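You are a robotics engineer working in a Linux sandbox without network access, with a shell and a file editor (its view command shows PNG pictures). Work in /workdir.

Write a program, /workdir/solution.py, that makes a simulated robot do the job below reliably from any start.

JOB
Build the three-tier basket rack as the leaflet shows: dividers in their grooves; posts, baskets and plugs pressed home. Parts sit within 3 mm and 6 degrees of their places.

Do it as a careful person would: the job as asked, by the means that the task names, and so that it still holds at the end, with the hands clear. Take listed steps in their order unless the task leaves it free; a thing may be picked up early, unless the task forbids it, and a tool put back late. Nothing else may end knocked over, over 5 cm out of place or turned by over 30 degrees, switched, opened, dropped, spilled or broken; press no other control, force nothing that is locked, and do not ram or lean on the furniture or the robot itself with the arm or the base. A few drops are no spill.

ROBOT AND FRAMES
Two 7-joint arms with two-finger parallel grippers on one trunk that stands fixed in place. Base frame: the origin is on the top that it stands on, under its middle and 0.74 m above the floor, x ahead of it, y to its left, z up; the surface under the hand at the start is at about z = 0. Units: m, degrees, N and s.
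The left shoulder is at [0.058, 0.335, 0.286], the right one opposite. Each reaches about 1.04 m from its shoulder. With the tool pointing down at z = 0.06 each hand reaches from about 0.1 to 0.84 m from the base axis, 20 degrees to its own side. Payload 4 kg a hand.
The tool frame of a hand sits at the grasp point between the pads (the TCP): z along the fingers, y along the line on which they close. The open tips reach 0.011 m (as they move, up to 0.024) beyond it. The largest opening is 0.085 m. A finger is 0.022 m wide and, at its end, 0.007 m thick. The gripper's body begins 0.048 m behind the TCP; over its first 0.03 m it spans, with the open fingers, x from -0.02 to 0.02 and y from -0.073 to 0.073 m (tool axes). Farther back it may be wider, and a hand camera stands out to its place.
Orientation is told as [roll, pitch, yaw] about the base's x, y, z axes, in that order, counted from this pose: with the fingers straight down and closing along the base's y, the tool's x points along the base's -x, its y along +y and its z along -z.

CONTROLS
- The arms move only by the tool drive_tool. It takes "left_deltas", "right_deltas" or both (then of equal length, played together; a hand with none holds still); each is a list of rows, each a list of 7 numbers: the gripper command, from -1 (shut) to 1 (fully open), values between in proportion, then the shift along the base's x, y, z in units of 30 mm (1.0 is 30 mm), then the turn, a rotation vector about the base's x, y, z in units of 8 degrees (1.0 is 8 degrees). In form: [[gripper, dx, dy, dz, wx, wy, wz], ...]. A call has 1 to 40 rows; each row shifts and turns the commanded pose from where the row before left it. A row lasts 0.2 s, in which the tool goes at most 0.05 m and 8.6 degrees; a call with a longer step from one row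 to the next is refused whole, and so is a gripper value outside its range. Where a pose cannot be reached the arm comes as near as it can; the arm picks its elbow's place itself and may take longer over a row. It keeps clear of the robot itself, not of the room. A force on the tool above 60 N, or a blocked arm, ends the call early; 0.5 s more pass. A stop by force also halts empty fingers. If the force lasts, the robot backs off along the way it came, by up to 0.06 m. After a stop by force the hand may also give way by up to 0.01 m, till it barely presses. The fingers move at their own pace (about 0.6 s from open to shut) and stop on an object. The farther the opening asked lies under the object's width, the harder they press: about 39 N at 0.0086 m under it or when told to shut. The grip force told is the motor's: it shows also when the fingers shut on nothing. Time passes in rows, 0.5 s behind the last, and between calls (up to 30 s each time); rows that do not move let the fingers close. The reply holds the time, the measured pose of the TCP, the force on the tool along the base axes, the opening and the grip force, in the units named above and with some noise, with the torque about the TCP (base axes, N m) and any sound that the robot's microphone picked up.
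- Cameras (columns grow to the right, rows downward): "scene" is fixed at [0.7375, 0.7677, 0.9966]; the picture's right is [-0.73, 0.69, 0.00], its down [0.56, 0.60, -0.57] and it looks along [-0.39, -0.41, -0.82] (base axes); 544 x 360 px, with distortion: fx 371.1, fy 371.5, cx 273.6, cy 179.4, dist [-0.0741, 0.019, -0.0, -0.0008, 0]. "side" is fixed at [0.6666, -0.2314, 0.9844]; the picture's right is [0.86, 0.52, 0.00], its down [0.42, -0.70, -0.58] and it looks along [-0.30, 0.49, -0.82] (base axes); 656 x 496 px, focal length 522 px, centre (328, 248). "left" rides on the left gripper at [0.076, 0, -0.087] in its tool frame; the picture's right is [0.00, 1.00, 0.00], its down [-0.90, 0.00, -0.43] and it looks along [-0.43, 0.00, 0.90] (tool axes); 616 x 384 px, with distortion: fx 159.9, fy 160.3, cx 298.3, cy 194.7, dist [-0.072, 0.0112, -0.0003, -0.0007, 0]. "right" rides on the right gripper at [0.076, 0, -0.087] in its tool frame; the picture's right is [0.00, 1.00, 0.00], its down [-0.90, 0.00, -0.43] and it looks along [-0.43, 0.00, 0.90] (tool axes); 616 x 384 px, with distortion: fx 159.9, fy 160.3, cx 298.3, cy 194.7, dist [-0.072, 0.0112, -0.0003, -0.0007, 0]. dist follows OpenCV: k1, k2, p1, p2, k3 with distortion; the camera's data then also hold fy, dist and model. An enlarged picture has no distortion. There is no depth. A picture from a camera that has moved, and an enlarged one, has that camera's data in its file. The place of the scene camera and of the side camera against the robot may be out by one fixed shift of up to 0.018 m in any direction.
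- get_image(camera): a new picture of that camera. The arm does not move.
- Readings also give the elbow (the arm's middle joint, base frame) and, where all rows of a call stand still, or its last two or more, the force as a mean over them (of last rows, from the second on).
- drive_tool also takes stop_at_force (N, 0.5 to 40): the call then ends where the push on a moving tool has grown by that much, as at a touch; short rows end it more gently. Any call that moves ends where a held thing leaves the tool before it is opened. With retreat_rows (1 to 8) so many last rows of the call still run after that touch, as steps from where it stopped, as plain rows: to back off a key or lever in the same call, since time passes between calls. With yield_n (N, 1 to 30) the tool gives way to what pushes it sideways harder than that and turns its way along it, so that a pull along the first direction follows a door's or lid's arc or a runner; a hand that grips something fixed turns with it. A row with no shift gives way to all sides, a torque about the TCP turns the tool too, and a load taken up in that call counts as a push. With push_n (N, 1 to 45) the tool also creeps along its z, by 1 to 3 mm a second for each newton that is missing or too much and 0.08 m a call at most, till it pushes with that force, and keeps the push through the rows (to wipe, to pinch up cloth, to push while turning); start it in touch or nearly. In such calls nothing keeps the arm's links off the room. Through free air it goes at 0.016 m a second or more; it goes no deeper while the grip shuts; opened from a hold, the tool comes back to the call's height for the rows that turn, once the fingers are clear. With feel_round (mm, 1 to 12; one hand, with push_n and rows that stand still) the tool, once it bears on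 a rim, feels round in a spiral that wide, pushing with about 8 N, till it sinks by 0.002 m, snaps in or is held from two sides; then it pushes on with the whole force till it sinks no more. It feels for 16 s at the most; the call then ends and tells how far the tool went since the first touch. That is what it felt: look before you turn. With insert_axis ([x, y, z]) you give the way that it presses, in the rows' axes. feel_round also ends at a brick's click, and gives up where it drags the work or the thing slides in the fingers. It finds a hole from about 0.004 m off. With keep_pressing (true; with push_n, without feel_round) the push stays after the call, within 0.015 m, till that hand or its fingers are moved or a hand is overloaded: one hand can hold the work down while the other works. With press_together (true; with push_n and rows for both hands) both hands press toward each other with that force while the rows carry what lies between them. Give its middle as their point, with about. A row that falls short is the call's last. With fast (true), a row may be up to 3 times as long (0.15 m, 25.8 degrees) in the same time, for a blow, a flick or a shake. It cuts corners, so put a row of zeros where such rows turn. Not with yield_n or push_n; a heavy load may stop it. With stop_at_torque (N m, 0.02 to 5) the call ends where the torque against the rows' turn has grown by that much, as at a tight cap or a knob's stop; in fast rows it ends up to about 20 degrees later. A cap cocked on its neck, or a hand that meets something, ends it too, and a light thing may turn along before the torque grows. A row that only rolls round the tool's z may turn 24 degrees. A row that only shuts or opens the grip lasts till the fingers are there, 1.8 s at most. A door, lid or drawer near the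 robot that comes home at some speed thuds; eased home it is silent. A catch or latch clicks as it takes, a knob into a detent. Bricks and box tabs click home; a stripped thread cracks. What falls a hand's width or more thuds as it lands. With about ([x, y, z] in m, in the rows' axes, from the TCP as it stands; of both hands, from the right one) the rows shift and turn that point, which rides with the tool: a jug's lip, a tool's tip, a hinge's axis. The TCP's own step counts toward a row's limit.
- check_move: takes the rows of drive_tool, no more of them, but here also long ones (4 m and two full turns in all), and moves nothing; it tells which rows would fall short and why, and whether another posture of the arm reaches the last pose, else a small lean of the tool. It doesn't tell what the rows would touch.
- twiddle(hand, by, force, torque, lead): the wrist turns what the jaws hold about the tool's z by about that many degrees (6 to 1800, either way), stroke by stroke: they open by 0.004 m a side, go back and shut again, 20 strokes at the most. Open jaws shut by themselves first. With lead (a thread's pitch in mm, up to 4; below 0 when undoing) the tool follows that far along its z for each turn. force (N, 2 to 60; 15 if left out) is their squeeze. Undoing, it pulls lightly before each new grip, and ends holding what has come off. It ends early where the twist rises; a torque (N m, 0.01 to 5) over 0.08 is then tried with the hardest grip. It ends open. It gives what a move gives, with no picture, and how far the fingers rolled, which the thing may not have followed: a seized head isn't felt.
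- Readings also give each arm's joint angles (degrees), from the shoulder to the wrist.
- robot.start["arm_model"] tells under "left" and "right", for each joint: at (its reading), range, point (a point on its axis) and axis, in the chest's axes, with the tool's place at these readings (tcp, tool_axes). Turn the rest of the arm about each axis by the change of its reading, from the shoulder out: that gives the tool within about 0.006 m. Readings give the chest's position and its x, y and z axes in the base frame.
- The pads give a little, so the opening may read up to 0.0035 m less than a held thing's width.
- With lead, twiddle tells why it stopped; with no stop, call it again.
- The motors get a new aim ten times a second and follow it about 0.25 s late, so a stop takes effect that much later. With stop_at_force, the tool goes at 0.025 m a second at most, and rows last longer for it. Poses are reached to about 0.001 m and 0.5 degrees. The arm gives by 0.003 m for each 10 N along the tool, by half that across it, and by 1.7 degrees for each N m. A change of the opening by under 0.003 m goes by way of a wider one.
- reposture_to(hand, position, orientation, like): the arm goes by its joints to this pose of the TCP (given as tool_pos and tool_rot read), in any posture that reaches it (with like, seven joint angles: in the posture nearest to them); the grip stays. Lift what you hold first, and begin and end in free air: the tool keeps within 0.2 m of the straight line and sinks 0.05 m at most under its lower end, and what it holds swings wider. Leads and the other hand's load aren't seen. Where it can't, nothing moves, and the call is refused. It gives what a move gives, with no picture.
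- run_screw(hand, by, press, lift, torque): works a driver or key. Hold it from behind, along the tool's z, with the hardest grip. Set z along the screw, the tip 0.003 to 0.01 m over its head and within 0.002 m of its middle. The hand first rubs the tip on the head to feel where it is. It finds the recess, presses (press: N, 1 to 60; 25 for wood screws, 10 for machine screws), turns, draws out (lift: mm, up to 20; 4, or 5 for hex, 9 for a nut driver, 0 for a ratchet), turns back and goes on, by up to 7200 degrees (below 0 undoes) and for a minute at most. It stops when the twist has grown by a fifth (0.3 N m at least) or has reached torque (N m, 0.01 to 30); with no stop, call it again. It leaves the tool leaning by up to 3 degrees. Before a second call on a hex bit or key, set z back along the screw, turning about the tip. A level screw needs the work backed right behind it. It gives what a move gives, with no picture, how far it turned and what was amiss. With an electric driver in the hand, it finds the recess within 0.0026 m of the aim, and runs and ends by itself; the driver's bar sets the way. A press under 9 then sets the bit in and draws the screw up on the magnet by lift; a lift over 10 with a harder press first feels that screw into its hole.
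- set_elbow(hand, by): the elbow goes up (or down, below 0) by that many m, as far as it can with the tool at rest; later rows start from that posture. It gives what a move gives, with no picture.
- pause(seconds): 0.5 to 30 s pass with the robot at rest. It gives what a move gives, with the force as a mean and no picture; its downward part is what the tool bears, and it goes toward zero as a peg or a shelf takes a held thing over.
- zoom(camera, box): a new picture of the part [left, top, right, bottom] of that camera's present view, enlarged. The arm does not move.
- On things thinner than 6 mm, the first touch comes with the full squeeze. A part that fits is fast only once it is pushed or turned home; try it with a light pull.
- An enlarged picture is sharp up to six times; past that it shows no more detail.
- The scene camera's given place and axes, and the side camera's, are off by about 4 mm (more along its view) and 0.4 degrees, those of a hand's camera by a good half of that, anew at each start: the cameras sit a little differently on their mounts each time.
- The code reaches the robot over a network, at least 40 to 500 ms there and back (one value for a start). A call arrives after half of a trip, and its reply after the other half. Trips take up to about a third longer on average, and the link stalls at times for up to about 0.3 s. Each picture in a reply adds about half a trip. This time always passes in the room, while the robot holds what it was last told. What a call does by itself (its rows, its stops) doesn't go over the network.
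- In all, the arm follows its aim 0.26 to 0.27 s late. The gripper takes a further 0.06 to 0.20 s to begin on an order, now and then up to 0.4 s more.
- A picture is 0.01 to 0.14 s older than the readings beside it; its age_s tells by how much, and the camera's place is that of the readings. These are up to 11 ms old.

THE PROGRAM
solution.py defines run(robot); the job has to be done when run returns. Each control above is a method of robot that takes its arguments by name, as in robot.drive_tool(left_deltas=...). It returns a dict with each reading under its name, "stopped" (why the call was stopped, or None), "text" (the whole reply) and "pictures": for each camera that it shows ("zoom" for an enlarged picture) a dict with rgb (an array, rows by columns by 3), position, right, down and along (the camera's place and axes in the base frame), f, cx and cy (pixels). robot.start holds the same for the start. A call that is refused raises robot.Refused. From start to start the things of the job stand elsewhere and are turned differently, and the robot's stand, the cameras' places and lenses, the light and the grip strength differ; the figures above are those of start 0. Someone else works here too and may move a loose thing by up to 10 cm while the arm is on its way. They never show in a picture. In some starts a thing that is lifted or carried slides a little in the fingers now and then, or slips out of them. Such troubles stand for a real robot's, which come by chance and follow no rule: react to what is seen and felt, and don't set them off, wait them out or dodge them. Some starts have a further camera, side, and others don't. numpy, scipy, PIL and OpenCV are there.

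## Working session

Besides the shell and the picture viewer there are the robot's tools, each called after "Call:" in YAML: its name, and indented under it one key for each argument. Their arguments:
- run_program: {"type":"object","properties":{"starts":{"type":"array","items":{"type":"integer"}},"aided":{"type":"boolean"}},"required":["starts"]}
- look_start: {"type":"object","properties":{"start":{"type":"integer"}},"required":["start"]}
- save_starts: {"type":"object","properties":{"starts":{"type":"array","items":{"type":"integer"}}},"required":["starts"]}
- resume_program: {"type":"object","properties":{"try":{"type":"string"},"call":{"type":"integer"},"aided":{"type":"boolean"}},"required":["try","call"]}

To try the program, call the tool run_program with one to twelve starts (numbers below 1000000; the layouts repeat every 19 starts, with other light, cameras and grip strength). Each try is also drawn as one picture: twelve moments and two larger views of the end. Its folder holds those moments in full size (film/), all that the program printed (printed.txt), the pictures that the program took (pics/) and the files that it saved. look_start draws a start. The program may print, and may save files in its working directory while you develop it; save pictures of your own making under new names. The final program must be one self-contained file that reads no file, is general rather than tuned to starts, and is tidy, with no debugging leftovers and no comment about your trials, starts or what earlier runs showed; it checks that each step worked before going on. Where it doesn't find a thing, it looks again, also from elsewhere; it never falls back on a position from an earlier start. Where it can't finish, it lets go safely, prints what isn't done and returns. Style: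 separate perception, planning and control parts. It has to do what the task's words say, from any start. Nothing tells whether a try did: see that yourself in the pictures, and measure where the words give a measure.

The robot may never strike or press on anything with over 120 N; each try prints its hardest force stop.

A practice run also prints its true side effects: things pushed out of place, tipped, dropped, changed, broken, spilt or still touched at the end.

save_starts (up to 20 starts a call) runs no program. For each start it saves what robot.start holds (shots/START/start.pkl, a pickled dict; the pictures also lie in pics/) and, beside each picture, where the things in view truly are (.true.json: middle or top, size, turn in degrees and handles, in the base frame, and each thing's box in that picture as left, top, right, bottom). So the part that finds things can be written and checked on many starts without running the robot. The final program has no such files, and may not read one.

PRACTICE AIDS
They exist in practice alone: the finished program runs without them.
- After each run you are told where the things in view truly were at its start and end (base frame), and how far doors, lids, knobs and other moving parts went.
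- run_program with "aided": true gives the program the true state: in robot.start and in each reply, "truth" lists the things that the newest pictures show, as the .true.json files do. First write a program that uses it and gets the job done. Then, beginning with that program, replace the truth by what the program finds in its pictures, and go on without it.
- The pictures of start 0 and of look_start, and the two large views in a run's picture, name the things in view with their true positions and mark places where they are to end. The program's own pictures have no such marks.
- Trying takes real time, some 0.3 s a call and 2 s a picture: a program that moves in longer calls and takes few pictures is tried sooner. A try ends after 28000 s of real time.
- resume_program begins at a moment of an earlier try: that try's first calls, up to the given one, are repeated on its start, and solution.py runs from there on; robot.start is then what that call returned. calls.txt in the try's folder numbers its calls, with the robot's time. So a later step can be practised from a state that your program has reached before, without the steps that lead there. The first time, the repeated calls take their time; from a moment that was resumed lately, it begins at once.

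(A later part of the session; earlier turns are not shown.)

```bash
cd /workdir && cat src/30_planning.py
```

```text
# ======================================================================================
# Planning: the arms' kinematics, clearances and routes
# ======================================================================================

class Linkage:
    """One arm's kinematics, for many postures at a time. Joint angles are in rad."""

    def __init__(self, start, hand):
        model = start["arm_model"][hand]
        chest = pose_of(start["chest position"], np.array(start["chest axes"]).T)
        self.zero = np.radians(model["at"])
        self.limits = np.radians(model["range"])
        self.points = transform(chest, model["point"])
        self.axes = unit(np.array(model["axis"]) @ chest[:3, :3].T)
        self.tool = chest @ pose_of(model["tcp"], Rotation.from_matrix(np.array(model["tool_axes"]).T).as_matrix())
        self.shoulder = self.points[1]

    def forward(self, q):
        """The tool's poses, and a point and the axis of each joint."""
        q = np.atleast_2d(q)
        turn, shift = np.tile(np.eye(3), (len(q), 1, 1)), np.zeros((len(q), 3))
        points, axes = np.empty((len(q), 7, 3)), np.empty((len(q), 7, 3))
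        for i in range(7):
            points[:, i], axes[:, i] = turn @ self.points[i] + shift, turn @ self.axes[i]
            cross = np.cross(np.eye(3), self.axes[i])
            angle = (q[:, i] - self.zero[i])[:, None, None]
            turn = turn @ (np.eye(3) + np.sin(angle) * cross + (1 - np.cos(angle)) * (cross @ cross))
            shift = points[:, i] - turn @ self.points[i]
        poses = np.tile(np.eye(4), (len(q), 1, 1))
        poses[:, :3, :3], poses[:, :3, 3] = turn @ self.tool[:3, :3], turn @ self.tool[:3, 3] + shift
        return poses, points, axes

    def _first_guess(self, goals):
        q = np.tile(np.sign(self.zero[3]) * np.radians([0, 15, 0, 95, 0, 70, 0]), (len(goals), 1))
        _, points, _ = self.forward(q[:1])
        ahead = points[0, 5] - self.shoulder
        wrists = goals[:, :3, 3] - 0.31 * goals[:, :3, 2] - self.shoulder
        swing = np.arctan2(wrists[:, 1], wrists[:, 0]) - np.arctan2(ahead[1], ahead[0])
        q[:, 0] = _wrapped(swing * np.sign(self.axes[0, 2]))
        poses, _, axes = self.forward(q)
        have, want = poses[:, :3, 1], goals[:, :3, 1]
        q[:, 6] = np.arctan2((np.cross(have, want) * axes[:, 6]).sum(1), (have * want).sum(1))
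        return q

    def solve(self, goals, near=None):
        """Elbow-up postures for the poses, and how far (rad) each stays inside the joints' limits."""
        goals = np.reshape(goals, (-1, 4, 4))
        q = self._first_guess(goals) if near is None else np.broadcast_to(near, (len(goals), 7)).copy()
        free, open_ = [0, 1, 3, 4, 5, 6], np.arange(len(goals))
        for _ in range(40):
            poses, points, axes = self.forward(q[open_])
            twist = Rotation.from_matrix(goals[open_, :3, :3] @ poses[:, :3, :3].transpose(0, 2, 1)).as_rotvec()
            error = np.hstack([goals[open_, :3, 3] - poses[:, :3, 3], 0.3 * twist])
            jacobian = np.concatenate([np.cross(axes, poses[:, None, :3, 3] - points), 0.3 * axes], 2)[:, free]
            normal = jacobian @ jacobian.transpose(0, 2, 1) + 1e-5 * np.eye(6)
            step = np.linalg.solve(normal, jacobian @ error[..., None])[..., 0]
            step *= np.minimum(1, 0.35 / np.maximum(np.abs(step).max(1, keepdims=True), 1e-9))
            q[np.ix_(open_, free)] += step
            open_ = open_[np.linalg.norm(error, axis=1) > 1e-4]
            if not len(open_):
                break
        if near is None:
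            q = _wrapped(q)
        slack = np.minimum(q - self.limits[:, 0], self.limits[:, 1] - q)
        slack[:, 3] = np.minimum(slack[:, 3], np.abs(q[:, 3]) - np.radians(15))
        slack[:, 5] = np.minimum(slack[:, 5], np.sign(self.zero[3]) * q[:, 5] - np.radians(5))
        slack = slack.min(1)
        slack[open_] = -1.0
        return q, slack


def _wrapped(angles):
    return (angles + np.pi) % (2 * np.pi) - np.pi


CAMERA_PLACE = (0.076, 0, -0.087)


def tip_length(opening):
    """How far the finger tips reach beyond the TCP."""
    return float(np.interp(opening, (0, 0.02, 0.042, 0.064, 0.085), (0.024, 0.024, 0.022, 0.018, 0.011)))


def finger_balls(opening):
    half, tip = opening / 2, tip_length(opening)
    side = [(0.0065, half + 0.0045, tip - 0.004, 0.0045), (0.005, half + 0.007, tip - 0.014, 0.007),
            (0.005, half + 0.007, tip - 0.026, 0.007), (0.005, half + 0.010, tip - 0.036, 0.009)]
    return np.array([(i * x, j * y, z, r) for x, y, z, r in side for i in (-1, 1) for j in (-1, 1)])


def finger_corners(opening):
    """The corners of each finger."""
    half, tip = opening / 2, tip_length(opening)
    profile = [(half, tip), (half + 0.007, tip), (half + 0.014, tip - 0.008), (half, tip - 0.038), (half + 0.020, tip - 0.038)]
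    return [np.array([(x, side * y, z) for x in (-0.011, 0.011) for y, z in profile]) for side in (-1, 1)]


def hand_screens(opening):
    """The corners of what a hand hides in pictures: its fingers, and the links behind them."""
    links = lattice((-0.02, 0.02), np.array([-1, 1]) * (opening / 2 + 0.031), (tip_length(opening) - 0.040, -0.06))
    return [finger + 0.0015 * UP for finger in finger_corners(opening)] + [links]


def palm_balls(opening):
    half, tip, knuckle = opening / 2, tip_length(opening), 0.048 + 0.15 * opening
    side = [(0.006, half + 0.017, tip - 0.049, 0.014), (0.006, (half + 0.017 + knuckle) / 2, tip - 0.070, 0.014),
            (0.006, knuckle, tip - 0.092, 0.015)]
    links = [(i * x, j * y, z, r) for x, y, z, r in side for i in (-1, 1) for j in (-1, 1)]
    body = [(0, -0.016, -0.070, 0.023), (0, 0.016, -0.070, 0.023), (0, 0, -0.098, 0.038), (0, 0, -0.125, 0.042),
            (-0.043, 0, -0.102, 0.024), (0.080, 0, -0.100, 0.027), (0.050, 0, -0.110, 0.020),
            (0.058, -0.028, -0.155, 0.024), (0.058, 0, -0.155, 0.024), (0.058, 0.028, -0.155, 0.024)]
    wrist = [(0, 0, z, 0.046) for z in (-0.16, -0.20, -0.24, -0.28)]
    return np.array(links + body + wrist)


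def arm_balls(points):
    """Balls along the upper arm and the forearm, from the joints' points of many postures."""
    shoulder, elbow, wrist = points[:, 1, None], points[:, 3, None], points[:, 5, None]
    upper = shoulder + np.linspace(0.07, 1, 14)[:, None] * (elbow - shoulder)
    fore = elbow + np.linspace(0.12, 1, 8)[:, None] * (wrist - elbow)
    return np.concatenate([upper, fore], 1), np.r_[[0.050] * 13, 0.062, [0.048] * 7, 0.056]


class Obstacles:
    """Rounded boxes, each a pose with half sizes and a rounding."""

    def __init__(self, boxes):
        self.turns = np.array([pose[:3, :3] for pose, _, _ in boxes])
        self.middles = np.array([pose[:3, 3] for pose, _, _ in boxes])
        self.halves = np.array([half for _, half, _ in boxes], float)
        self.roundings = np.array([rounding for _, _, rounding in boxes], float)

    def clearance(self, centres, radii, most=0.06):
        """The least gap of each set of balls; centres has the shape (sets, balls, 3)."""
        gaps = np.full(len(centres), most)
        reach = np.abs(self.turns) @ self.halves[..., None]
        reach = reach[..., 0] + (self.roundings + radii.max() + most)[:, None]
        close = ((centres.min(1) < (self.middles + reach)[:, None]) & (centres.max(1) > (self.middles - reach)[:, None])).all(2)
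        for i in np.flatnonzero(close.any(1)):
            out = np.abs((centres[close[i]] - self.middles[i]) @ self.turns[i]) - self.halves[i]
            distance = np.linalg.norm(np.maximum(out, 0), axis=2) + np.minimum(out.max(2), 0)
            gaps[close[i]] = np.minimum(gaps[close[i]], (distance - radii).min(1) - self.roundings[i])
        return gaps


def boxes_of(part):
    return [(part.pose @ pose_of(middle), half, rounding) for middle, half, rounding in SOLIDS[part.kind]]


@dataclass
class Hold:
    """A way to hold a part: the tool's pose in the part's frame, the opening to come with and the one to expect.
    With some the finger tips first feel for the surface. Its use is to "fit" the part, to "pass" it to the other hand
    or just to "move" it into the open."""
    pose: np.ndarray
    opening: float
    width: float
    cost: float
    feels: bool = False
    use: str = "fit"


@dataclass
class Load:
    """A held part, its pose in the tool frame, its hold, how often there was cause to doubt that pose, and how it lay."""
    part: Part
    pose: np.ndarray
    hold: Hold
    doubts: int = 0
    taken_from: np.ndarray = None


class Workshop:
    """What is known to stand in the room."""

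    def __init__(self):
        self.ground = Part("ground", pose_of(BOARD * UP), fitted=True)
        self.parts = [self.ground]
        self.fixtures = list(ROOM)

    def add(self, part):
        """Adds a part that stands as it was laid out, with what it stands on."""
        self.parts.append(part)
        if part.colour == "blue":
            self.parts += [Part("leg", part.pose @ pose_of(socket), fitted=True) for socket in SOCKETS]
            self.fixtures += [(shifted(pose, part.pose[:3, 3]), half, rounding) for pose, half, rounding in ROUND_KIT]
        elif part.kind in ("post", "divider"):
            self.parts.append(Part(f"{part.kind} holder", part.pose, fitted=True))

    def missing(self, kind):
        return COUNT[kind] - sum(part.kind == kind for part in self.parts)

    def loose(self, kind, colour=""):
        return [part for part in self.parts if (part.kind, part.colour) == (kind, colour) and not part.fitted]

    def in_turn(self, kind, colour):
        """The loose parts in the order in which to take them: one that was just found, then row by row from the rack
        outward, so that none is carried over another."""
        return sorted(self.loose(kind, colour), key=lambda part: (
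            not (part.examined or part.fallen), np.abs(part.pose[:2, 3] - self.middle[:2]) @ (5, 1)))

    def holders(self, kind):
        return [part for part in self.parts if part.kind == f"{kind} holder"]

    def stands(self, kind):
        """The poses in which such a part can stand in an empty holder."""
        return [holder.pose for holder in self.holders(kind) if self.is_free(middle_of(kind, holder.pose))]

    def basket(self, colour):
        return next((part for part in self.parts if part.colour == colour), None)

    @property
    def open_baskets(self):
        """The baskets that can be looked into: the loose ones, and the uppermost of the rack."""
        baskets = [part for part in self.parts if part.kind == "basket"]
        uppermost = max((part for part in baskets if part.fitted), key=lambda part: part.pose[2, 3])
        return [part for part in baskets if part is uppermost or not part.fitted]

    @property
    def bulky(self):
        """The known parts that could be taken for others, or hide them."""
        return [part for part in self.parts if part.kind in (*COUNT, "leg")]

    @property
    def middle(self):
        return self.basket("blue").pose[:3, 3]

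    def is_free(self, place):
        return not any(part.kind in ("post", "divider", "plug", "leg") for part in self.near(place, 0.001))

    def near(self, place, distance):
        """The parts that come within the distance of a place."""
        ball = np.reshape(place, (1, 1, 3))
        return [part for part in self.parts if Obstacles(boxes_of(part)).clearance(ball, np.zeros(1), 0.1)[0] < distance]

    def obstacles(self, without, extra=()):
        return Obstacles([box for part in self.parts if part not in without for box in boxes_of(part)] + [*self.fixtures, *extra])


@dataclass
class Trip:
    """The terms of a route: the hand's opening and load, the gap to keep, and how far ahead the tool may swing."""
    opening: float
    load: Load
    margin: float
    farthest: float = np.inf


@dataclass
class Planner:
    """Finds postures and routes for one arm that keep clear of the room and of the other arm.
    shunned holds the tool poses with which a step has failed."""
    linkage: Linkage
    workshop: Workshop
    other_arm: list = ()
    other_parked: list = ()
    shunned: list = field(default_factory=list)

    def alone(self):
        """The planner as it will be once the other arm is parked."""
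        return replace(self, other_arm=self.other_parked)

    def body(self, q, opening):
        """The arm and its hand as obstacles for the other arm."""
        poses, points, _ = self.linkage.forward(q)
        centres, radii = arm_balls(points)
        hand = np.vstack([finger_balls(opening), palm_balls(opening)])
        balls = zip([*centres[0], *transform(poses[0], hand[:, :3])], [*radii + 0.015, *hand[:, 3]])
        return [(pose_of(centre), (0, 0, 0), radius) for centre, radius in balls] + [self._column()]

    def _column(self):
        x, y, z = self.linkage.shoulder
        return pose_of((x, y, z / 2)), (0, 0, z / 2), 0.056

    def _obstacles(self, without, extra=()):
        return self.workshop.obstacles(without, [*self.other_arm, *extra])

    def clearance(self, q, opening, load=None, touching=(), fingers=True):
        """The least gap for each posture. The fingers and the load may come near the parts in touching."""
        poses, points, _ = self.linkage.forward(q)
        held = [load.part] if load else []

        def gaps(balls, without):
            centres = balls[:, :3] @ poses[:, :3, :3].transpose(0, 2, 1) + poses[:, None, :3, 3]
            upper, radii = arm_balls(points)
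            to_arm = np.linalg.norm(centres[:, :, None] - upper[:, None, :10:2], axis=3) - radii[0]
            return np.minimum(self._obstacles(without, [self._column()]).clearance(centres, balls[:, 3]),
                              (to_arm.min(2) - balls[:, 3]).min(1))

        least = np.minimum(self._obstacles(held).clearance(*arm_balls(points)) + 0.004, gaps(palm_balls(opening), held))
        if fingers:
            least = np.minimum(least, gaps(finger_balls(opening), held + list(touching)))
        if load:
            balls = BALLS[load.part.kind].copy()
            balls[:, :3] = transform(load.pose, balls[:, :3])
            least = np.minimum(least, gaps(balls, held + list(touching)))
        return least

    def has_sight(self, poses, target):
        """For each tool pose, whether no part stands between the hand's camera and the target."""
        eyes = (poses @ np.r_[CAMERA_PLACE, 1])[:, None, :3]
        beside = [self.workshop.ground] + self.workshop.near(target, 0.012)
        rays = eyes + np.linspace(0, 0.92, 40)[:, None] * (target - eyes)
        return self._obstacles(beside).clearance(rays, np.full(40, 0.008), 0.01) > 0

    def _stations(self, q, sideways):
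        """Postures above, beyond and beside the tool's place at q."""
        pose = self.linkage.forward(q)[0][0]
        outward = unit((pose[:3, 3] - self.linkage.shoulder) * (1, 1, 0))
        shifts = [0 * outward, 0.08 * outward, 0.18 * outward, (0.12, 0, 0)] + [by * np.cross(UP, outward) for by in sideways]
< truncated lines 311-439 >
...nd(0.032, pitch, 0.017), 0.017, 1 + abs(pitch) / 40, False)
    elif kind == "plug":
        for along, slant in ((-0.026, 90), (-0.0135, 72), (-0.0405, 103)):
            add("pass", aslant(PLUG_RADIUS, along, slant), 0.0132, abs(slant - 90) / 12)
        for pitch in PITCHES + STEEP[:2]:
            add("pass", bottom_up @ by_end(0.009, pitch, 0.013), 0.0132, abs(pitch) / 12, False)
        for pitch in (0, -20, 20, -38, 38, -55, 55):
            add("move", aslant(PLUG_RADIUS, -0.007, 90 + pitch), 0.020, abs(pitch) / 40)
            add("move", pose_of(-PLUG_HEIGHT / 2 * UP, turned("zy", (90, -90))) @ by_end(0.0088, pitch, 0.023), 0.023, abs(pitch) / 40)
    elif kind == "divider":
        tilts = np.vstack([lattice((0,), (-12, 12, -24, 24, -40, 40)), lattice((-10, 10, -20, 20, -30, 30), (-12, 12))])
        for along, side, (roll, pitch) in itertools.product((0.045, 0.034), (-1, 1), tilts):
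            add("pass" if along > 0.04 else "move", across(along, side, roll, pitch), 0.035, (abs(roll) + abs(pitch)) / 15)
        for x, pitch in [(0.042, pitch) for pitch in range(0, 211, 30)] + [(0.015, 150), (0.015, 180), (0.015, 210)]:
            for back in (0, 0.010):
                add("pass", tool_pose((x, 0, -0.031), 0, pitch) @ pose_of(-(tip_length(0) + back) * UP), 0.0025, 0.5 + 150 * back, False)
    return holds


HOVER = {"post": 0.072, "divider": 0.072, "plug": 0.050, "basket": 0.065}


def margin_cost(margins):
    return np.where(margins > 0.0015, 4.0 * np.maximum(1 - margins / 0.016, 0) ** 2 + 1.5 * (1 - margins / 0.03) ** 2, np.inf)


def rate_places(planner, load, poses, receivers):
    """For poses at which to set a load on one of the receivers: the postures above them and their costs."""
    postures, margins = planner.alone().rate_approaches(
        poses @ inverse(load.pose), HOVER[load.part.kind] * UP, load.hold.width, load, receivers, load.hold.opening)
    return postures, margin_cost(margins)


def rate_seats(planner, load, seats):
    """Every way to set a load into one of the seats: the part's poses, the postures above them and their costs."""
    poses = np.concatenate([seat @ symmetries_of(load.part.kind) for seat in seats])
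    return poses, *rate_places(planner, load, poses, [part for part in planner.workshop.parts if part.fitted])


def can_seat(planner, part, seats):
    return any(np.isfinite(rate_seats(planner, Load(part, inverse(hold.pose), hold), seats)[2]).any() for hold in upright_holds(part.kind))


def plan_seat(planner, posture, load, seats):
    """The cheapest way to one of the seats: which seat, the part's pose in it and the posture above it; or None."""
    poses, postures, costs = rate_seats(planner, load, seats)
    costs = costs + 0.4 * np.abs(postures - posture).max(1) + planner.shun_cost(poses @ inverse(load.pose))
    i = np.argmin(costs)
    return (i * len(seats) // len(poses), poses[i], postures[i]) if np.isfinite(costs[i]) else None


@dataclass
class Grasp:
    """How an arm takes a part: the turn that suits the part's frame to the hold, and whence the tool comes."""
    part: Part
    hold: Hold
    turn: np.ndarray
    retreat: np.ndarray
    posture: np.ndarray
    cost: float

    @property
    def pose(self):
        return self.part.pose @ self.turn @ self.hold.pose

    @property
    def opening(self):
        return self.hold.opening


def _ways_out(goals, part, offered):
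    """Whence the tool may come to each of its poses at a part, with a cost: to one that is offered from behind, to
    another from above in the plane of the pads; to one that went astray in either way."""
    behind, above = -goals[:, :3, 2], unit(UP - goals[:, :3, 1] * goals[:, 2, 1, None])
    if offered:
        return [(0.05 * behind, 0)]
    return [(HOVER[part.kind] * above, 0)] + [(HOVER[part.kind] * unit(behind + 0.3 * above), 3.0)] * part.examined


def _spares_surface(goals, part, hold):
    """At which of the tool's poses the fingers reach no lower than the part does."""
    fingers = np.vstack(finger_corners(hold.opening) + finger_corners(hold.width))
    return (goals[:, 2, :3] @ fingers.T).min(1) + goals[:, 2, 3] > corners_of(part.kind, part.pose)[:, 2].min() - 0.001


# The costs of passing a part to the other hand, and of putting it down on the way.
PASSING, DETOUR = 2.0, 14.0


def plan_grasp(planner, posture, part, seats, offered=False, passing=PASSING, most=np.inf):
    """The cheapest grasp by which this arm gets the part on its way to one of the seats; None if that costs more than the most.
    An offered part is one that the other hand holds out."""
    touching = [part] + planner.workshop.holders(part.kind) * (not part.fallen)
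    best = None
    for hold in upright_holds(part.kind) + (fallen_holds(part.kind) if lean_of(part.pose) > 12 and not offered else []):
        onward = {"fit": 0.0, "pass": passing, "move": DETOUR}[hold.use]
        turns = symmetries_of(part.kind)
        turns = turns[offered | _spares_surface(part.pose @ turns @ hold.pose, part, hold)]
        goals = part.pose @ turns @ hold.pose
        for retreats, extra in _ways_out(goals, part, offered):
            if not len(turns) or hold.cost + onward + extra + 1.0 > most:
                continue
            postures, margins = planner.rate_approaches(shifted(goals, 0.008 * hold.feels * UP), retreats, hold.opening, None, touching)
            costs = (hold.cost + onward + extra + margin_cost(margins) + 0.3 * np.abs(postures - posture).max(1) + planner.shun_cost(goals)
                     + 2.0 * ~planner.has_sight(shifted(goals, retreats), part.pose[:3, 3]))
            if np.isfinite(costs).any() and hold.use == "fit":
                _, at_seats, seat_costs = rate_seats(planner, Load(part, inverse(hold.pose), hold), seats)
                costs += np.minimum((seat_costs + 0.4 * np.abs(postures[:, None] - at_seats).max(2)).min(1), DETOUR)
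            i = np.argmin(costs)
            if costs[i] < most:
                best, most = Grasp(part, hold, turns[i], retreats[i], postures[i], costs[i]), costs[i]
    return best


MEETING_PLACES = ((0.40, 0.0, 0.30), (0.42, 0.12, 0.27), (0.40, -0.10, 0.30))


def plan_offer(giver, taker, giver_posture, taker_posture, load, seats):
    """A tool pose and posture in which one hand holds out its load so that the other can take it to a seat; or None."""
    kind = load.part.kind
    poses = np.array([pose_of(place, turn) for place in MEETING_PLACES for turn in Rotation.random(700, random_state=0).as_matrix()])
    gives = poses @ inverse(load.pose)
    postures, slack = giver.linkage.solve(gives)
    good = np.flatnonzero(slack > 0.15)
    good = good[giver.clearance(postures[good], load.hold.opening, load) > 0.025]
    takes = poses[good, None] @ symmetries_of(kind)[::1 if kind == "divider" else 6] @ upright_holds(kind)[0].pose
    ease = taker.linkage.solve(takes)[1].reshape(takes.shape[:2]).max(1)
    facing = (gives[good] - takes[:, 0])[:, :3, 2] @ unit(taker.linkage.shoulder - giver.linkage.shoulder)
    merits = np.minimum(np.minimum(slack[good], ease), 0.5) + 0.2 * facing - giver.shun_cost(gives[good])
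    workshop = copy(taker.workshop)
    for i in good[np.argsort(-merits)[:12]]:
        offered = replace(load.part, pose=poses[i])
        workshop.parts = [offered if part is load.part else part for part in taker.workshop.parts]
        planner = replace(taker, workshop=workshop, other_arm=giver.body(postures[i], load.hold.opening))
        if (plan_grasp(planner, taker_posture, offered, seats, True, most=DETOUR)
                and giver.route(giver_posture, postures[i], load.hold.width, load)):
            return gives[i], postures[i]
    return None


def open_spots(workshop, part):
    """Some places on the board, apart from each other, that have room for a part and that both arms reach; the best first."""
    spots = (*workshop.middle[:2], BOARD) + lattice(np.linspace(0, 0.18, 10), np.linspace(-0.38, 0.38, 39), (0,))
    room = workshop.obstacles([workshop.ground, part]).clearance(spots[:, None] + np.outer((0.005, 0.05), UP), np.zeros(2), 0.16)
    merits = np.minimum(room, 0.16 if part.kind == "basket" else 0.085) - 0.1 * np.linalg.norm(spots[:, :2] - (0.33, 0.1), axis=1)
    for _ in range(4):
        spot = spots[merits.argmax()]
        merits[np.linalg.norm(spots - spot, axis=1) < 0.07] = -np.inf
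        yield spot


def plan_rests(planner, posture, load):
    """Ways to put a load down, the best first: the part's pose, the posture above it and whether that is in a holder.
    A part that is held by its top is stood upright, another is laid down as it lay."""
    workshop, kind = planner.workshop, load.part.kind
    stands = workshop.stands(kind) if load.hold.use == "fit" else []
    if plan := stands and plan_seat(planner, posture, load, stands):
        yield *plan[1:], True
    attitude = pose_of(rotation=None if load.hold.use == "fit" else load.taken_from[:3, :3])
    attitude[:3, 3] = -np.r_[middle_of(kind, attitude)[:2], corners_of(kind, settled(kind, attitude))[:, 2].min()]
    for spot in open_spots(workshop, load.part):
        poses = np.array([level_pose(spot, yaw) for yaw in range(0, 360, 15)]) @ attitude
        postures, costs = rate_places(planner, load, poses, ())
        costs += 0.4 * np.abs(postures - posture).max(1)
        yield from ((poses[i], postures[i], False) for i in np.argsort(costs)[:12:4] if np.isfinite(costs[i]))


def tip_poses(place, pitches):
    """Tool poses with a shut finger's tip on a place, and their costs."""
    options = lattice(range(0, 360, 30), pitches)
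    return np.array([level_pose(place, yaw) @ by_corner((0, 0.0035, 0), pitch, 0) for yaw, pitch in options]), np.abs(options[:, 1]) / 24


@dataclass
class Stroke:
    """How a shut finger's tip works on a part: the tool's pose at the touch, whence it comes and how it then shifts."""
    pose: np.ndarray
    retreat: np.ndarray
    shift: np.ndarray
    posture: np.ndarray
    cost: float
    opening: float = 0.0


def plan_press(planner, posture, place, touching):
    """The cheapest stroke that brings a finger tip down on a place, or None."""
    goals, costs = tip_poses(place, (0, -12, 12, -24, 24))
    postures, margins = planner.rate_approaches(goals, 0.035 * UP, 0.0, None, touching)
    costs += margin_cost(margins) + 0.5 * np.abs(postures - posture).max(1)
    i = np.argmin(costs)
    return Stroke(goals[i], 0.035 * UP, np.zeros(3), postures[i], costs[i]) if np.isfinite(costs[i]) else None


def ways_into_the_open(workshop, part):
    """Level shifts by which a part gains room above it and meets nothing, each with a cost; the best first."""
    obstacles, balls = workshop.obstacles([workshop.ground, part]), BALLS[part.kind]
    centres = transform(part.pose, balls[:, :3])
    shifts = np.array([np.zeros(3)] + [length * turned("z", bearing)[:, 0]
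                                       for length, bearing in lattice((0.015, 0.03, 0.055, 0.08, 0.12), range(0, 360, 15))])
    ends = centres + shifts[:, None]
    gaps = np.min([obstacles.clearance(centres + share * shifts[:, None], balls[:, 3], 0.002) for share in np.linspace(0.1, 1, 10)], 0)
    room = obstacles.clearance(np.reshape(ends + 0.045 * UP, (-1, 1, 3)), np.zeros(1), 0.075).reshape(len(shifts), -1).mean(1)
    costs = 100 * (room.max() - room) + 12 * np.linalg.norm(shifts, axis=1)
    safe = (ends[..., 0].mean(1) < workshop.middle[0] + 0.2) | (shifts[:, 0] < 0)
    return [(shifts[i], costs[i]) for i in np.argsort(costs) if safe[i] and gaps[i] > gaps[0] - 0.002 and room[i] > room[0] + 0.003]


def plan_drag(planner, posture, part):
    """The cheapest stroke that draws a part into the open, or None. The tip comes down a little behind a round part's crest."""
    balls, best, most = BALLS[part.kind], None, np.inf
    radius = 0.0012 if part.kind == "divider" else balls[0, 3]
    for shift, cost in ways_into_the_open(planner.workshop, part)[:24:3]:
        for centre in transform(part.pose, balls[::2 if part.kind != "divider" else 4, :3]):
            if cost + 3.0 > most:
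                break
            goals, costs = tip_poses(centre + radius * (0.95 * UP - 0.3 * unit(shift)), (0, -18, 18, -34, 34, -48, 48, -62, 62))
            retreats = 0.04 * unit(UP - goals[:, :3, 2])
            (postures, first), (_, last) = (
                planner.rate_approaches(shifted(goals, at + 0.004 * UP), retreats, 0.0, None, [part]) for at in (0, shift))
            costs += cost + margin_cost(np.minimum(first, last)) + 0.3 * np.abs(postures - posture).max(1) + planner.shun_cost(goals)
            costs += 40 * np.linalg.norm(np.cross(centre - middle_of(part.kind, part.pose), unit(shift)))
            i = np.argmin(costs)
            if costs[i] < most:
                best, most = Stroke(goals[i], retreats[i], shift, postures[i], costs[i]), costs[i]
    return best


def search_pattern(kind, seat, doubts):
    """Level offsets at which to feel for a seat: the aim itself and, the more it is in doubt, places round it."""
    if kind == "divider":
        return [across * seat[:3, 1] for across in (0, 0.002, -0.002, 0.004, -0.004)[:1 + 2 * doubts]]
    rings = [(0, 0)] + [(0.0032, angle) for angle in (0, 180, 60, 240, 120, 300)] + [(0.0056, angle) for angle in range(30, 360, 60)]
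    return [turned("z", angle) @ (radius, 0, 0) for radius, angle in rings[:1 if kind == "basket" else 1 + 6 * doubts]]


def plan_look(planner, posture, lens, target, distance, slant, bearing, opening, load=None, wrist=None):
    """A clear tool pose and posture from which the camera has the target ahead of the fingers, or None.

    The camera stands about so far from the target, slant degrees off the vertical, toward the bearing
    (degrees from +x; None leaves it free). wrist is the angle wished for the last joint."""
    options = []
    for yaw, extra, more, off in itertools.product(range(0, 360, 20), (0, 0.05, 0.11), (0, 14, 28), (0, 17)):
        tool = tool_pose((0, 0, 0), yaw, 25 - off - slant - more)
        sight = tool[:3, :3] @ turned("y", off) @ lens[:3, 2]
        aside = 0 if bearing is None else abs((yaw - bearing) % 360 - 180)
        options.append((shifted(tool, target - (distance + extra) * sight - tool[:3, :3] @ lens[:3, 3]),
                        extra / 0.06 + more / 14 + aside / 20 + abs(25 - off - slant - more) / 60 + 1.5 * (off == 0)))
    poses, costs = map(np.array, zip(*[option for option in options if option[1] < 7]))
    postures, slack = planner.linkage.solve(poses)
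    costs = costs + 0.5 * np.abs(postures - posture).max(1) + np.where(slack > 0.06, 0, np.inf)
    costs += 3.0 * ~planner.has_sight(poses, target)
    if wrist is not None:
        costs += np.abs(np.degrees(postures[:, 6]) - wrist) / 20
    for batch in np.array_split(np.argsort(costs), 12):
        good = batch[(planner.clearance(postures[batch], opening, load) > 0.028) & np.isfinite(costs[batch])]
        if len(good):
            return poses[good[0]], postures[good[0]]
    return None
```

```bash
cd /workdir && cat src/50_scout.py src/10_kit.py
```

```text
# ======================================================================================
# Looking: where the cameras go, and what is made of their pictures
# ======================================================================================

def area_corners(area, height=BOARD):
    return lattice(area[::2], area[1::2], (height,))


def area_around(place, reach):
    return np.r_[place[:2] - reach, place[:2] + reach]


def area_of(points):
    return np.r_[points[:, :2].min(0), points[:, :2].max(0)]


class Scout:
    """Points the cameras, and keeps the workshop up to date with what they see."""

    AREA = (0.08, -0.29, 0.54, 0.79)
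    GROUND_TOPS = (BOARD + BASKET_HEIGHT, TABLE + BASKET_HEIGHT)

    def __init__(self, station, workshop):
        self.station, self.workshop = station, workshop

    def _look(self, points, distance, slant, bearing=None, least=2.0, first=None):
        """A picture of the points by the first hand's camera or the handier one, or else by the other; None where neither can."""
        leftness = np.mean(points, 0)[1] - 0.22 + 0.12 * (self.station.is_parked("right") - self.station.is_parked("left"))
        for hand in HANDS[::1 if (first == "left" if first else leftness > 0) else -1]:
            self.station.use(hand)
            view = self.station.look(hand, points, distance, slant, bearing, least=least)
            if view:
                return view
        return None

    def _sweep(self, bearing):
        """Pictures of the work area strip by strip, each with the area that it shows."""
        x0, y0, x1, y1 = self.AREA
        for low, high in itertools.pairwise(np.linspace(y0, y1, 5)):
            view = self._look(area_corners((x0, low, x1, high)), 0.42, 25, bearing)
            if view:
                yield view, (x0, max(y0, low - 0.14), x1, min(y1, high + 0.14))

    # --- The kit as it is laid out ---

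    def survey(self):
        """Finds the kit. Until it is known, the arms keep above its tallest part."""
        workshop = self.workshop
        workshop.ground.pose = pose_of((BOARD + POST_LENGTH) * UP)
        fits = {"post": [], "divider": [], "plug": []}
        for bearings in ((35, -35), (0,), (75, -75)):
            shots = [shot for bearing in bearings for shot in self._sweep(bearing)]
            for colour in ("blue", "pink", "yellow"):
                if not workshop.basket(colour):
                    self._note_basket(colour, [view for view, _ in shots])
            for kind in filter(workshop.missing, fits):
                stances = standing(kind, BOARD) + (standing(kind, TABLE) if kind == "plug" else [])
                fits[kind] += [fit for view, area in shots for fit in search(view, kind, stances, area, workshop.bulky)]
                self._note(kind, fits[kind])
            if not any(map(workshop.missing, ("basket", "post", "divider"))):
                break
        workshop.ground.pose = pose_of(BOARD * UP)
        if not workshop.basket("blue"):
            raise Hopeless("the blue basket is not to be seen")

    def _note_basket(self, colour, views):
        pose = find_basket(views, colour, (BLUE_TOP,) if colour == "blue" else self.GROUND_TOPS)
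        if pose is not None:
            self.workshop.add(Part("basket", self._calibrate(pose) if colour == "blue" else pose, colour, colour == "blue"))

    def _note(self, kind, fits):
        """Adds the parts that several pictures show at one place, as far as such parts are still missing."""
        for pose in agreed_on(kind, fits):
            if self.workshop.missing(kind) and self.workshop.is_free(middle_of(kind, pose)):
                self.workshop.add(Part(kind, pose))

    def _calibrate(self, pose):
        """Corrects the cameras' mounts by the blue basket, which stands at about the pose; gives its exact pose."""
        sightings = []
        for hand in HANDS:
            self.station.use(hand)
            for wrist, distance, slant in ((-100, 0.20, 10), (-30, 0.27, 45), (35, 0.32, 8), (100, 0.22, 30)):
                view = self.station.look(hand, transform(pose, BASKET_HULL), distance, slant, wrist=wrist)
                sightings.append(view and sight_basket(view, "blue", pose, FREE))
        sightings = [sighting for sighting in sightings if sighting and gap_between(sighting.pose, pose) < 0.012]
        if len(sightings) < 4:
            raise Hopeless("the blue basket is not seen well enough to set the cameras by it")
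        return calibrate(sightings, [self.station.cameras[hand].mount for hand in HANDS], BLUE_TOP)

    # --- A part that was moved or has fallen ---

    def _shots(self, place):
        """Pictures from all sides of a place, if one is given, and then of the whole work area. Each comes with
        the area that it shows and with the basket that it looks into, if any."""
        def into(baskets, bearing):
            for basket in baskets:
                rim = transform(basket.pose, SOCKETS)
                yield self._look(rim, 0.27, 15, bearing, 1.6), area_of(rim), basket

        baskets = self.workshop.open_baskets
        for bearing in (40, -50, 130, -140) if place is not None else ():
            area = area_around(place, 0.16)
            yield self._look(area_corners(area), 0.34, 20, bearing), area, None
            yield from into([basket for basket in baskets if np.hypot(*(basket.pose[:2, 3] - place[:2])) < 0.22], bearing)
        for bearing in (35, -35, 90, -90):
            yield from ((view, area, None) for view, area in self._sweep(bearing))
            yield from into(baskets, bearing)

    def _candidates(self, kind, view, area, basket):
        """The poses at which a picture seems to show a part that is not yet known, the likeliest first."""
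        if basket:
            floor = basket.pose[2, 3] + FLOOR_LEVEL
            stances = standing(kind, floor) + lying(kind, floor + 0.002) + propped(kind, floor)
            known = [part for part in self.workshop.bulky if part.kind not in ("basket", "leg")]
        else:
            stances, known = standing(kind, BOARD) + standing(kind, TABLE) + lying(kind, BOARD), self.workshop.bulky
        least = {"plug": 0.48, "post": 0.40, "divider": 0.34}[kind]
        return [fit.pose for fit in search(view, kind, stances, area, known)[:2] if fit.support > least]

    def _examine(self, kind, pose, view):
        """The exact pose of a part that a picture seems to show, from close pictures of it; None if it is not there."""
        facing = bearing_of(pose[:3, 0 if kind == "divider" else 2]) + 90
        looks = [self._look(corners_of(kind, pose, 0.025), 0.21, 28, facing + turn, 1.6) for turn in (0, 90, 180)]
        views = [view, *filter(None, looks)]
        fit = pin_down(views, kind, pose)
        return settled(kind, fit.pose) if len(views) > 1 and fit.support > 0.4 and looks_right_in(views, kind, fit.pose) else None

    def _poses_seen(self, kind, colour, place, seats):
        """The exact poses at which a missing part is seen, as the search goes on: above its seats first."""
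        for seat in seats:
            if kind != "basket" and place is not None and np.hypot(*(seat[:2, 3] - place[:2])) < 0.03:
                yield self.inspect(kind, colour, seat)
        tried = []
        for view, area, basket in self._shots(place):
            if view and kind == "basket":
                yield find_basket([view], colour, (*self.GROUND_TOPS, *(seat[2, 3] for seat in seats)))
            elif view:
                for pose in self._candidates(kind, view, area, basket):
                    if sum(np.linalg.norm(middle_of(kind, pose) - other) < 0.025 for other in tried) < 2:
                        tried.append(middle_of(kind, pose))
                        yield self._examine(kind, pose, view)

    def find(self, kind, colour, place, seats):
        """Looks for a missing part, first round the place where it last was; gives it, or None."""
        for pose in self._poses_seen(kind, colour, place, seats):
            if pose is not None and self.workshop.is_free(middle_of(kind, pose)):
                self.workshop.parts.append(Part(kind, pose, colour, examined=True))
                return self.workshop.parts[-1]
        return None

    # --- Measuring and checking ---

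    def confirm(self, hand, part):
        """Whether the hand's camera sees a loose part stand about where it was; if so, its pose is brought up to date."""
        camera, kind = self.station.cameras[hand], part.kind
        if lean_of(part.pose) > 2:
            return False
        if kind == "basket":
            view = camera.view(corners_of(kind, part.pose, 0.012), 1.3)
            sighting = sight_basket(view, part.colour, part.pose, FREE, 40)
            if not (sighting and rim_agrees(view, part.colour, sighting.pose)):
                return False
            pose = at_rest(sighting.pose, self.GROUND_TOPS)
        else:
            view = camera.view(corners_of(kind, part.pose, 0.02))
            if kind == "divider":
                fits = [Matcher([view], kind, part.pose, doubt_for(kind, part.pose)).best()]
            else:
                fits = [fit for stances in (standing, upside_down) for fit in search(
                    view, kind, stances(kind, BOARD) + stances(kind, TABLE), area_around(part.pose[:3, 3], 0.015), tries=8)]
            fit = fits and likeliest([view], kind, fits)
            if not fit or fit.support < 0.42 or lean_of(fit.pose) > 35:
                return False
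            pose = fit.pose
        part.pose = turned_like(kind, pose, part.pose)
        return True

    def measure_basket(self, basket, view):
        """Brings the place of a basket of the rack up to date, if the picture shows its floor."""
        sighting = sight_basket(view, basket.colour, basket.pose)
        if sighting and gap_between(sighting.pose, basket.pose) < 0.008:
            basket.pose = sighting.pose

    def measure_posts(self, basket, places, hand, bearing):
        """The poses of the posts that should stand at these places on a basket; None for one that is not there."""
        corners = np.vstack([corners_of("post", basket.pose @ place, 0.008) for place in places])
        view = self._look(corners, 0.32, 0, bearing, 1.4, hand)
        if view:
            self.measure_basket(basket, view)
        poses = []
        for seat in basket.pose @ np.array(places):
            fit = view and Matcher([view], "post", seat, (0.001, 0.001, 0.0003, 0.012, 0.012, 0), seat @ pose_of(-POST_LENGTH * UP)).best()
            poses.append(fit.pose if fit and fit.support > 0.4 else self.inspect("post", "", seat))
        return poses

    def _side_view(self, arm, points):
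        """A picture of what an arm holds, taken by the other hand's camera from the side of a finger; or None."""
        other = self.station.other(arm.hand)
        side = arm.pose[:3, 1] * np.sign(arm.pose[:3, 1] @ (other.linkage.shoulder - arm.pose[:3, 3]))
        view = self.station.look(other.hand, points, 0.30, 55, bearing_of(side))
        self.station.mind(arm.hand)
        if view:
            arm.hide_in(view)
        return view

    def measure_load(self, arm):
        """Finds how a held part sits in the fingers. Where that is in doubt, the other hand's camera looks as well,
        which also shows a long slide."""
        load, camera = arm.load, self.station.cameras[arm.hand]
        kind, guess = load.part.kind, arm.load_pose
        if kind == "basket":
            sighting = sight_basket(camera.view(transform(guess, HOLES)), load.part.colour, guess, FREE)
            if sighting:
                arm.correct_load(sighting.pose)
            return
        downhill = unit(arm.pose[:3, 1] * arm.pose[2, 1] - UP)
        corners = corners_of(kind, guess, 0.012)
        own = (kind == "post" or load.hold.use != "fit") and camera.view(corners)
        side = load.doubts and self._side_view(arm, np.vstack([corners, corners + 0.015 * downhill]))
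        if own or side:
            views, doubt = list(filter(None, (own, side))), (0.003, 0.0005, 0.003, 0.004, 0.06, 0.004)
            fits = {slide: Matcher(views, kind, shifted(guess, slide * downhill), doubt, arm.pose @ pose_of(0.012 * UP)).best()
                    for slide in ((0, 0.010, 0.020) if side and kind != "plug" else (0,))}
            fit = fits[max(fits, key=lambda slide: fits[slide].merit - 4 * slide)]
            if fit.support > 0.4 and (load.doubts or max(misplacement(kind, fit.pose, guess)) > 0.0025):
                arm.correct_load(fit.pose)

    def inspect(self, kind, colour, seat):
        """The pose of a part that should be in its seat, as pictures show it; None if it is not about there."""
        if kind == "basket":
            for bearing in (None, 90, -90):
                view = self._look(transform(seat, SOCKETS), 0.22, 10, bearing, 1.6)
                sighting = view and sight_basket(view, colour, seat, FREE, 40)
                if sighting:
                    return sighting.pose
            return None
        view = self._look(corners_of(kind, seat, 0.02), 0.22, 30, yaw_of(seat) + 90 if kind == "divider" else None)
        if view is None:
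            return None
        fit = Matcher([view], kind, seat, (0.002, 0.002, 0.002, 0.04, 0.04, 0.03 * (kind == "divider"))).best()
        if kind != "plug" and fit.support > 0.3 and is_home(kind, fit.pose, seat) and looks_right_in([view], kind, fit.pose):
            return fit.pose
        return self._examine(kind, seat, view)


# ======================================================================================
# The kit. Each part's frame sits in the middle of its top, z up, x along its long side.
# ======================================================================================

TABLE, BOARD = 0.0, 0.012
BLUE_TOP = BOARD + 0.060
RIM = (0.114, 0.068)
BASKET_HEIGHT = 0.048
SOCKETS = lattice((-0.110, 0.110), (-0.066, 0.066), (0,))
TIER = 0.105
POST_LENGTH, POST_RADIUS, SPIGOT = 0.105, 0.0085, 0.012
DIVIDER_HEIGHT = 0.049
PLUG_HEIGHT, PLUG_RADIUS, PLUG_DOME = 0.023, 0.010, 0.0125
HEIGHT = {"basket": BASKET_HEIGHT, "post": POST_LENGTH, "divider": DIVIDER_HEIGHT, "plug": PLUG_HEIGHT}
COUNT = {"basket": 3, "post": 8, "divider": 4, "plug": 4}

# Room that the arms keep out of, as boxes (pose, half sizes, rounding): the pole between the arms and the walls;
# and, counted from the blue basket, the leaflet that leans behind the kit and the empty strip in front of it.
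ROOM = [(pose_of((0, 0, 0.5)), (0.01, 0.01, 0.5), 0.05), (pose_of((-0.73, 0, 0)), (0.5, 2, 2), 0), (pose_of((0, 1.5, 0)), (2, 0.5, 2), 0)]
ROUND_KIT = [(pose_of((-0.183, 0.31, 0.068), turned("y", -25)), (0.01, 0.22, 0.16), 0),
             (pose_of((0.182, -0.115, -0.053)), (0.013, 0.086, 0.007), 0)]

# Solids as rounded boxes: middle, half sizes, rounding.
SOLIDS = {
    "basket": [box for s in (-1, 1) for box in (
        ((0, s * 0.069, -0.012), (0.115, 0.009, 0.008), 0), ((0, s * 0.0615, -0.030), (0.110, 0.0055, 0.018), 0),
        ((s * 0.1135, 0, -0.010), (0.0085, 0.078, 0.010), 0), ((s * 0.1065, 0, -0.030), (0.0045, 0.066, 0.018), 0))]
    + [((0, 0, -0.046), (0.110, 0.066, 0.002), 0)],
    "post": [((0, 0, -POST_LENGTH / 2), (0, 0, POST_LENGTH / 2 - 0.006), POST_RADIUS)],
    "divider": [((0, 0, -0.031), (0.061, 0.0012, 0.018), 0), ((0, 0, -0.007), (0.018, 0.0012, 0.007), 0)],
    "plug": [((0, 0, -PLUG_HEIGHT / 2), (0, 0, 0.003), PLUG_RADIUS)],
    "leg": [((0, 0, -0.030), (0, 0, 0.020), 0.009), ((0, 0, -0.056), (0.008, 0.008, 0), 0.006)],
    "post holder": [((0, 0, -0.101), (0.014, 0.024, 0.006), 0.001)],
    "divider holder": [((0, 0, -0.040), (0.027, 0.008, 0.009), 0)],
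    "ground": [((0, 0, -0.05), (1.5, 1.5, 0.05), 0)],
}


def _balls(points, radius):
    return np.column_stack([points, np.full(len(points), radius)])


# The same solids as balls (x, y, z, radius), for a part that is carried.
BALLS = {
    "basket": np.vstack([
        _balls(lattice(np.linspace(-0.114, 0.114, 13), (-0.070, 0.070), (-0.008,)), 0.008),
        _balls(lattice((-0.114, 0.114), np.linspace(-0.05, 0.05, 6), (-0.008,)), 0.008),
        _balls(lattice(np.linspace(-0.099, 0.099, 11), np.linspace(-0.055, 0.055, 6), (-0.040,)), 0.008)]),
    "post": _balls(lattice((0,), (0,), np.linspace(-0.097, -0.008, 9)), POST_RADIUS),
    "divider": _balls(lattice(np.linspace(-0.057, 0.057, 11), (0,), (-0.045, -0.031, -0.017)), 0.004),
    "plug": _balls(lattice((0,), (0,), (-0.009, -0.014)), 0.009),
}


@dataclass(eq=False)
class Part:
    kind: str
    pose: np.ndarray
    colour: str = ""
    fitted: bool = False
    examined: bool = False

    @property
    def name(self):
        return f"{self.colour} {self.kind}".strip()

    @property
    def fallen(self):
        return lean_of(self.pose) > 35


def symmetries_of(kind):
    return np.array([level_pose((0, 0, 0), yaw) for yaw in range(0, 360, 15 if kind in ("post", "plug") else 180)])


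def turned_like(kind, pose, other):
    """Of the poses that are the same for the part, the one nearest to another."""
    return min(pose @ symmetries_of(kind), key=lambda option: angle_between(option, other))


def misplacement(kind, pose, seat):
    """The most that a part is off a seat to the side, and the most that it is too high or too low."""
    marks = {"basket": SOCKETS, "divider": lattice((-0.055, 0.055), (0,), (-0.013, -0.045))}.get(kind, [(0, 0, 0), -HEIGHT[kind] * UP])
    misses = transform(turned_like(kind, pose, seat), marks) - transform(seat, marks)
    return np.linalg.norm(misses[:, :2], axis=1).max(), np.abs(misses[:, 2]).max()


def is_home(kind, pose, seat):
    return np.less(misplacement(kind, pose, seat), (0.0045, 0.0025)).all()


def has_entered(kind, pose, seat):
    """A post may lean in its socket."""
    return np.less(misplacement(kind, pose, seat), (0.020 if kind == "post" else 0.007, 0.009)).all()


def flipped(kind, pose):
    """The pose, end for end, in which a part looks most like it does in this one."""
    return pose @ pose_of({"post": -POST_LENGTH, "divider": -0.062, "plug": -0.0117}[kind] * UP, turned("x", 180))


def middle_of(kind, pose):
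    return transform(pose, (0, 0, -HEIGHT[kind] / 2))


def corners_of(kind, pose, margin=0.0):
    """The corners of the boxes that hold a part."""
    return transform(pose, np.vstack([box_corners(middle, np.add(half, rounding + margin)) for middle, half, rounding in SOLIDS[kind]]))


def laid(kind, yaw, surface):
    """The pose of a part that lies over the origin: a divider on its face, another with its x down."""
    rotation = turned("z", yaw) @ turned("x" if kind == "divider" else "y", 90)
    rise = {"post": POST_RADIUS, "plug": PLUG_RADIUS, "divider": 0.0012}[kind]
    return pose_of((surface + rise) * UP + rotation[:, 2] * HEIGHT[kind] / 2, rotation)


def standing(kind, surface):
    """The poses, over the origin, in which a part may stand on a surface or in its holder."""
    top = surface + HEIGHT[kind] + (0.0025 if kind == "post" else 0)
    return [level_pose(top * UP, yaw) for yaw in np.arange(0, 180, 7.5 if kind == "divider" else 180)]


def upside_down(kind, surface):
    return [pose_of(surface * UP, turned("y", 180))] if kind == "plug" else []


def lying(kind, surface):
    """The poses, over the origin, in which a part may lie after a fall."""
    return [laid(kind, yaw, surface) for yaw in np.arange(0, 360, 20 if kind == "plug" else 7.5)] + upside_down(kind, surface)


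def propped(kind, surface):
    """The poses, over the origin, in which a long part may lie with one end or both on a basket's rim."""
    tilts = {"post": [(35, 0.030)], "divider": [(-30, 0.030), (30, 0.030), (0, 0.042)], "plug": []}[kind]
    return [pose_of((surface + rise) * UP, turned("yz", (tilt, yaw))) @ laid(kind, 0, 0)
            for tilt, rise in tilts for yaw in np.arange(0, 360, 7.5)]


@dataclass(eq=False)
class Slot:
    """A part's place in the frame of the basket that bears it; the part that is in it, and whether that is known to be home."""
    kind: str
    base: str
    pose: np.ndarray
    colour: str = ""
    part: Part = None
    done: bool = False

    @property
    def name(self):
        return f"{self.colour} {self.kind} on the {self.base} basket".strip()


def leaflet():
    """The leaflet's steps after the first, which stands built; the slots of a step have no order."""
    def dividers(base, *places):
        return [Slot("divider", base, level_pose((x, 0, 0.004), 90)) for x in places]

    def corners(kind, base, rise):
        return [Slot(kind, base, pose_of(socket + rise * UP)) for socket in SOCKETS]

    def basket(colour, base):
        return [Slot("basket", base, pose_of(TIER * UP), colour)]

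    return [dividers("blue", -0.040, 0.040), corners("post", "blue", POST_LENGTH - SPIGOT), basket("pink", "blue"),
            dividers("pink", 0), corners("post", "pink", POST_LENGTH - SPIGOT), basket("yellow", "pink"),
            dividers("yellow", 0), corners("plug", "yellow", PLUG_DOME)]
```

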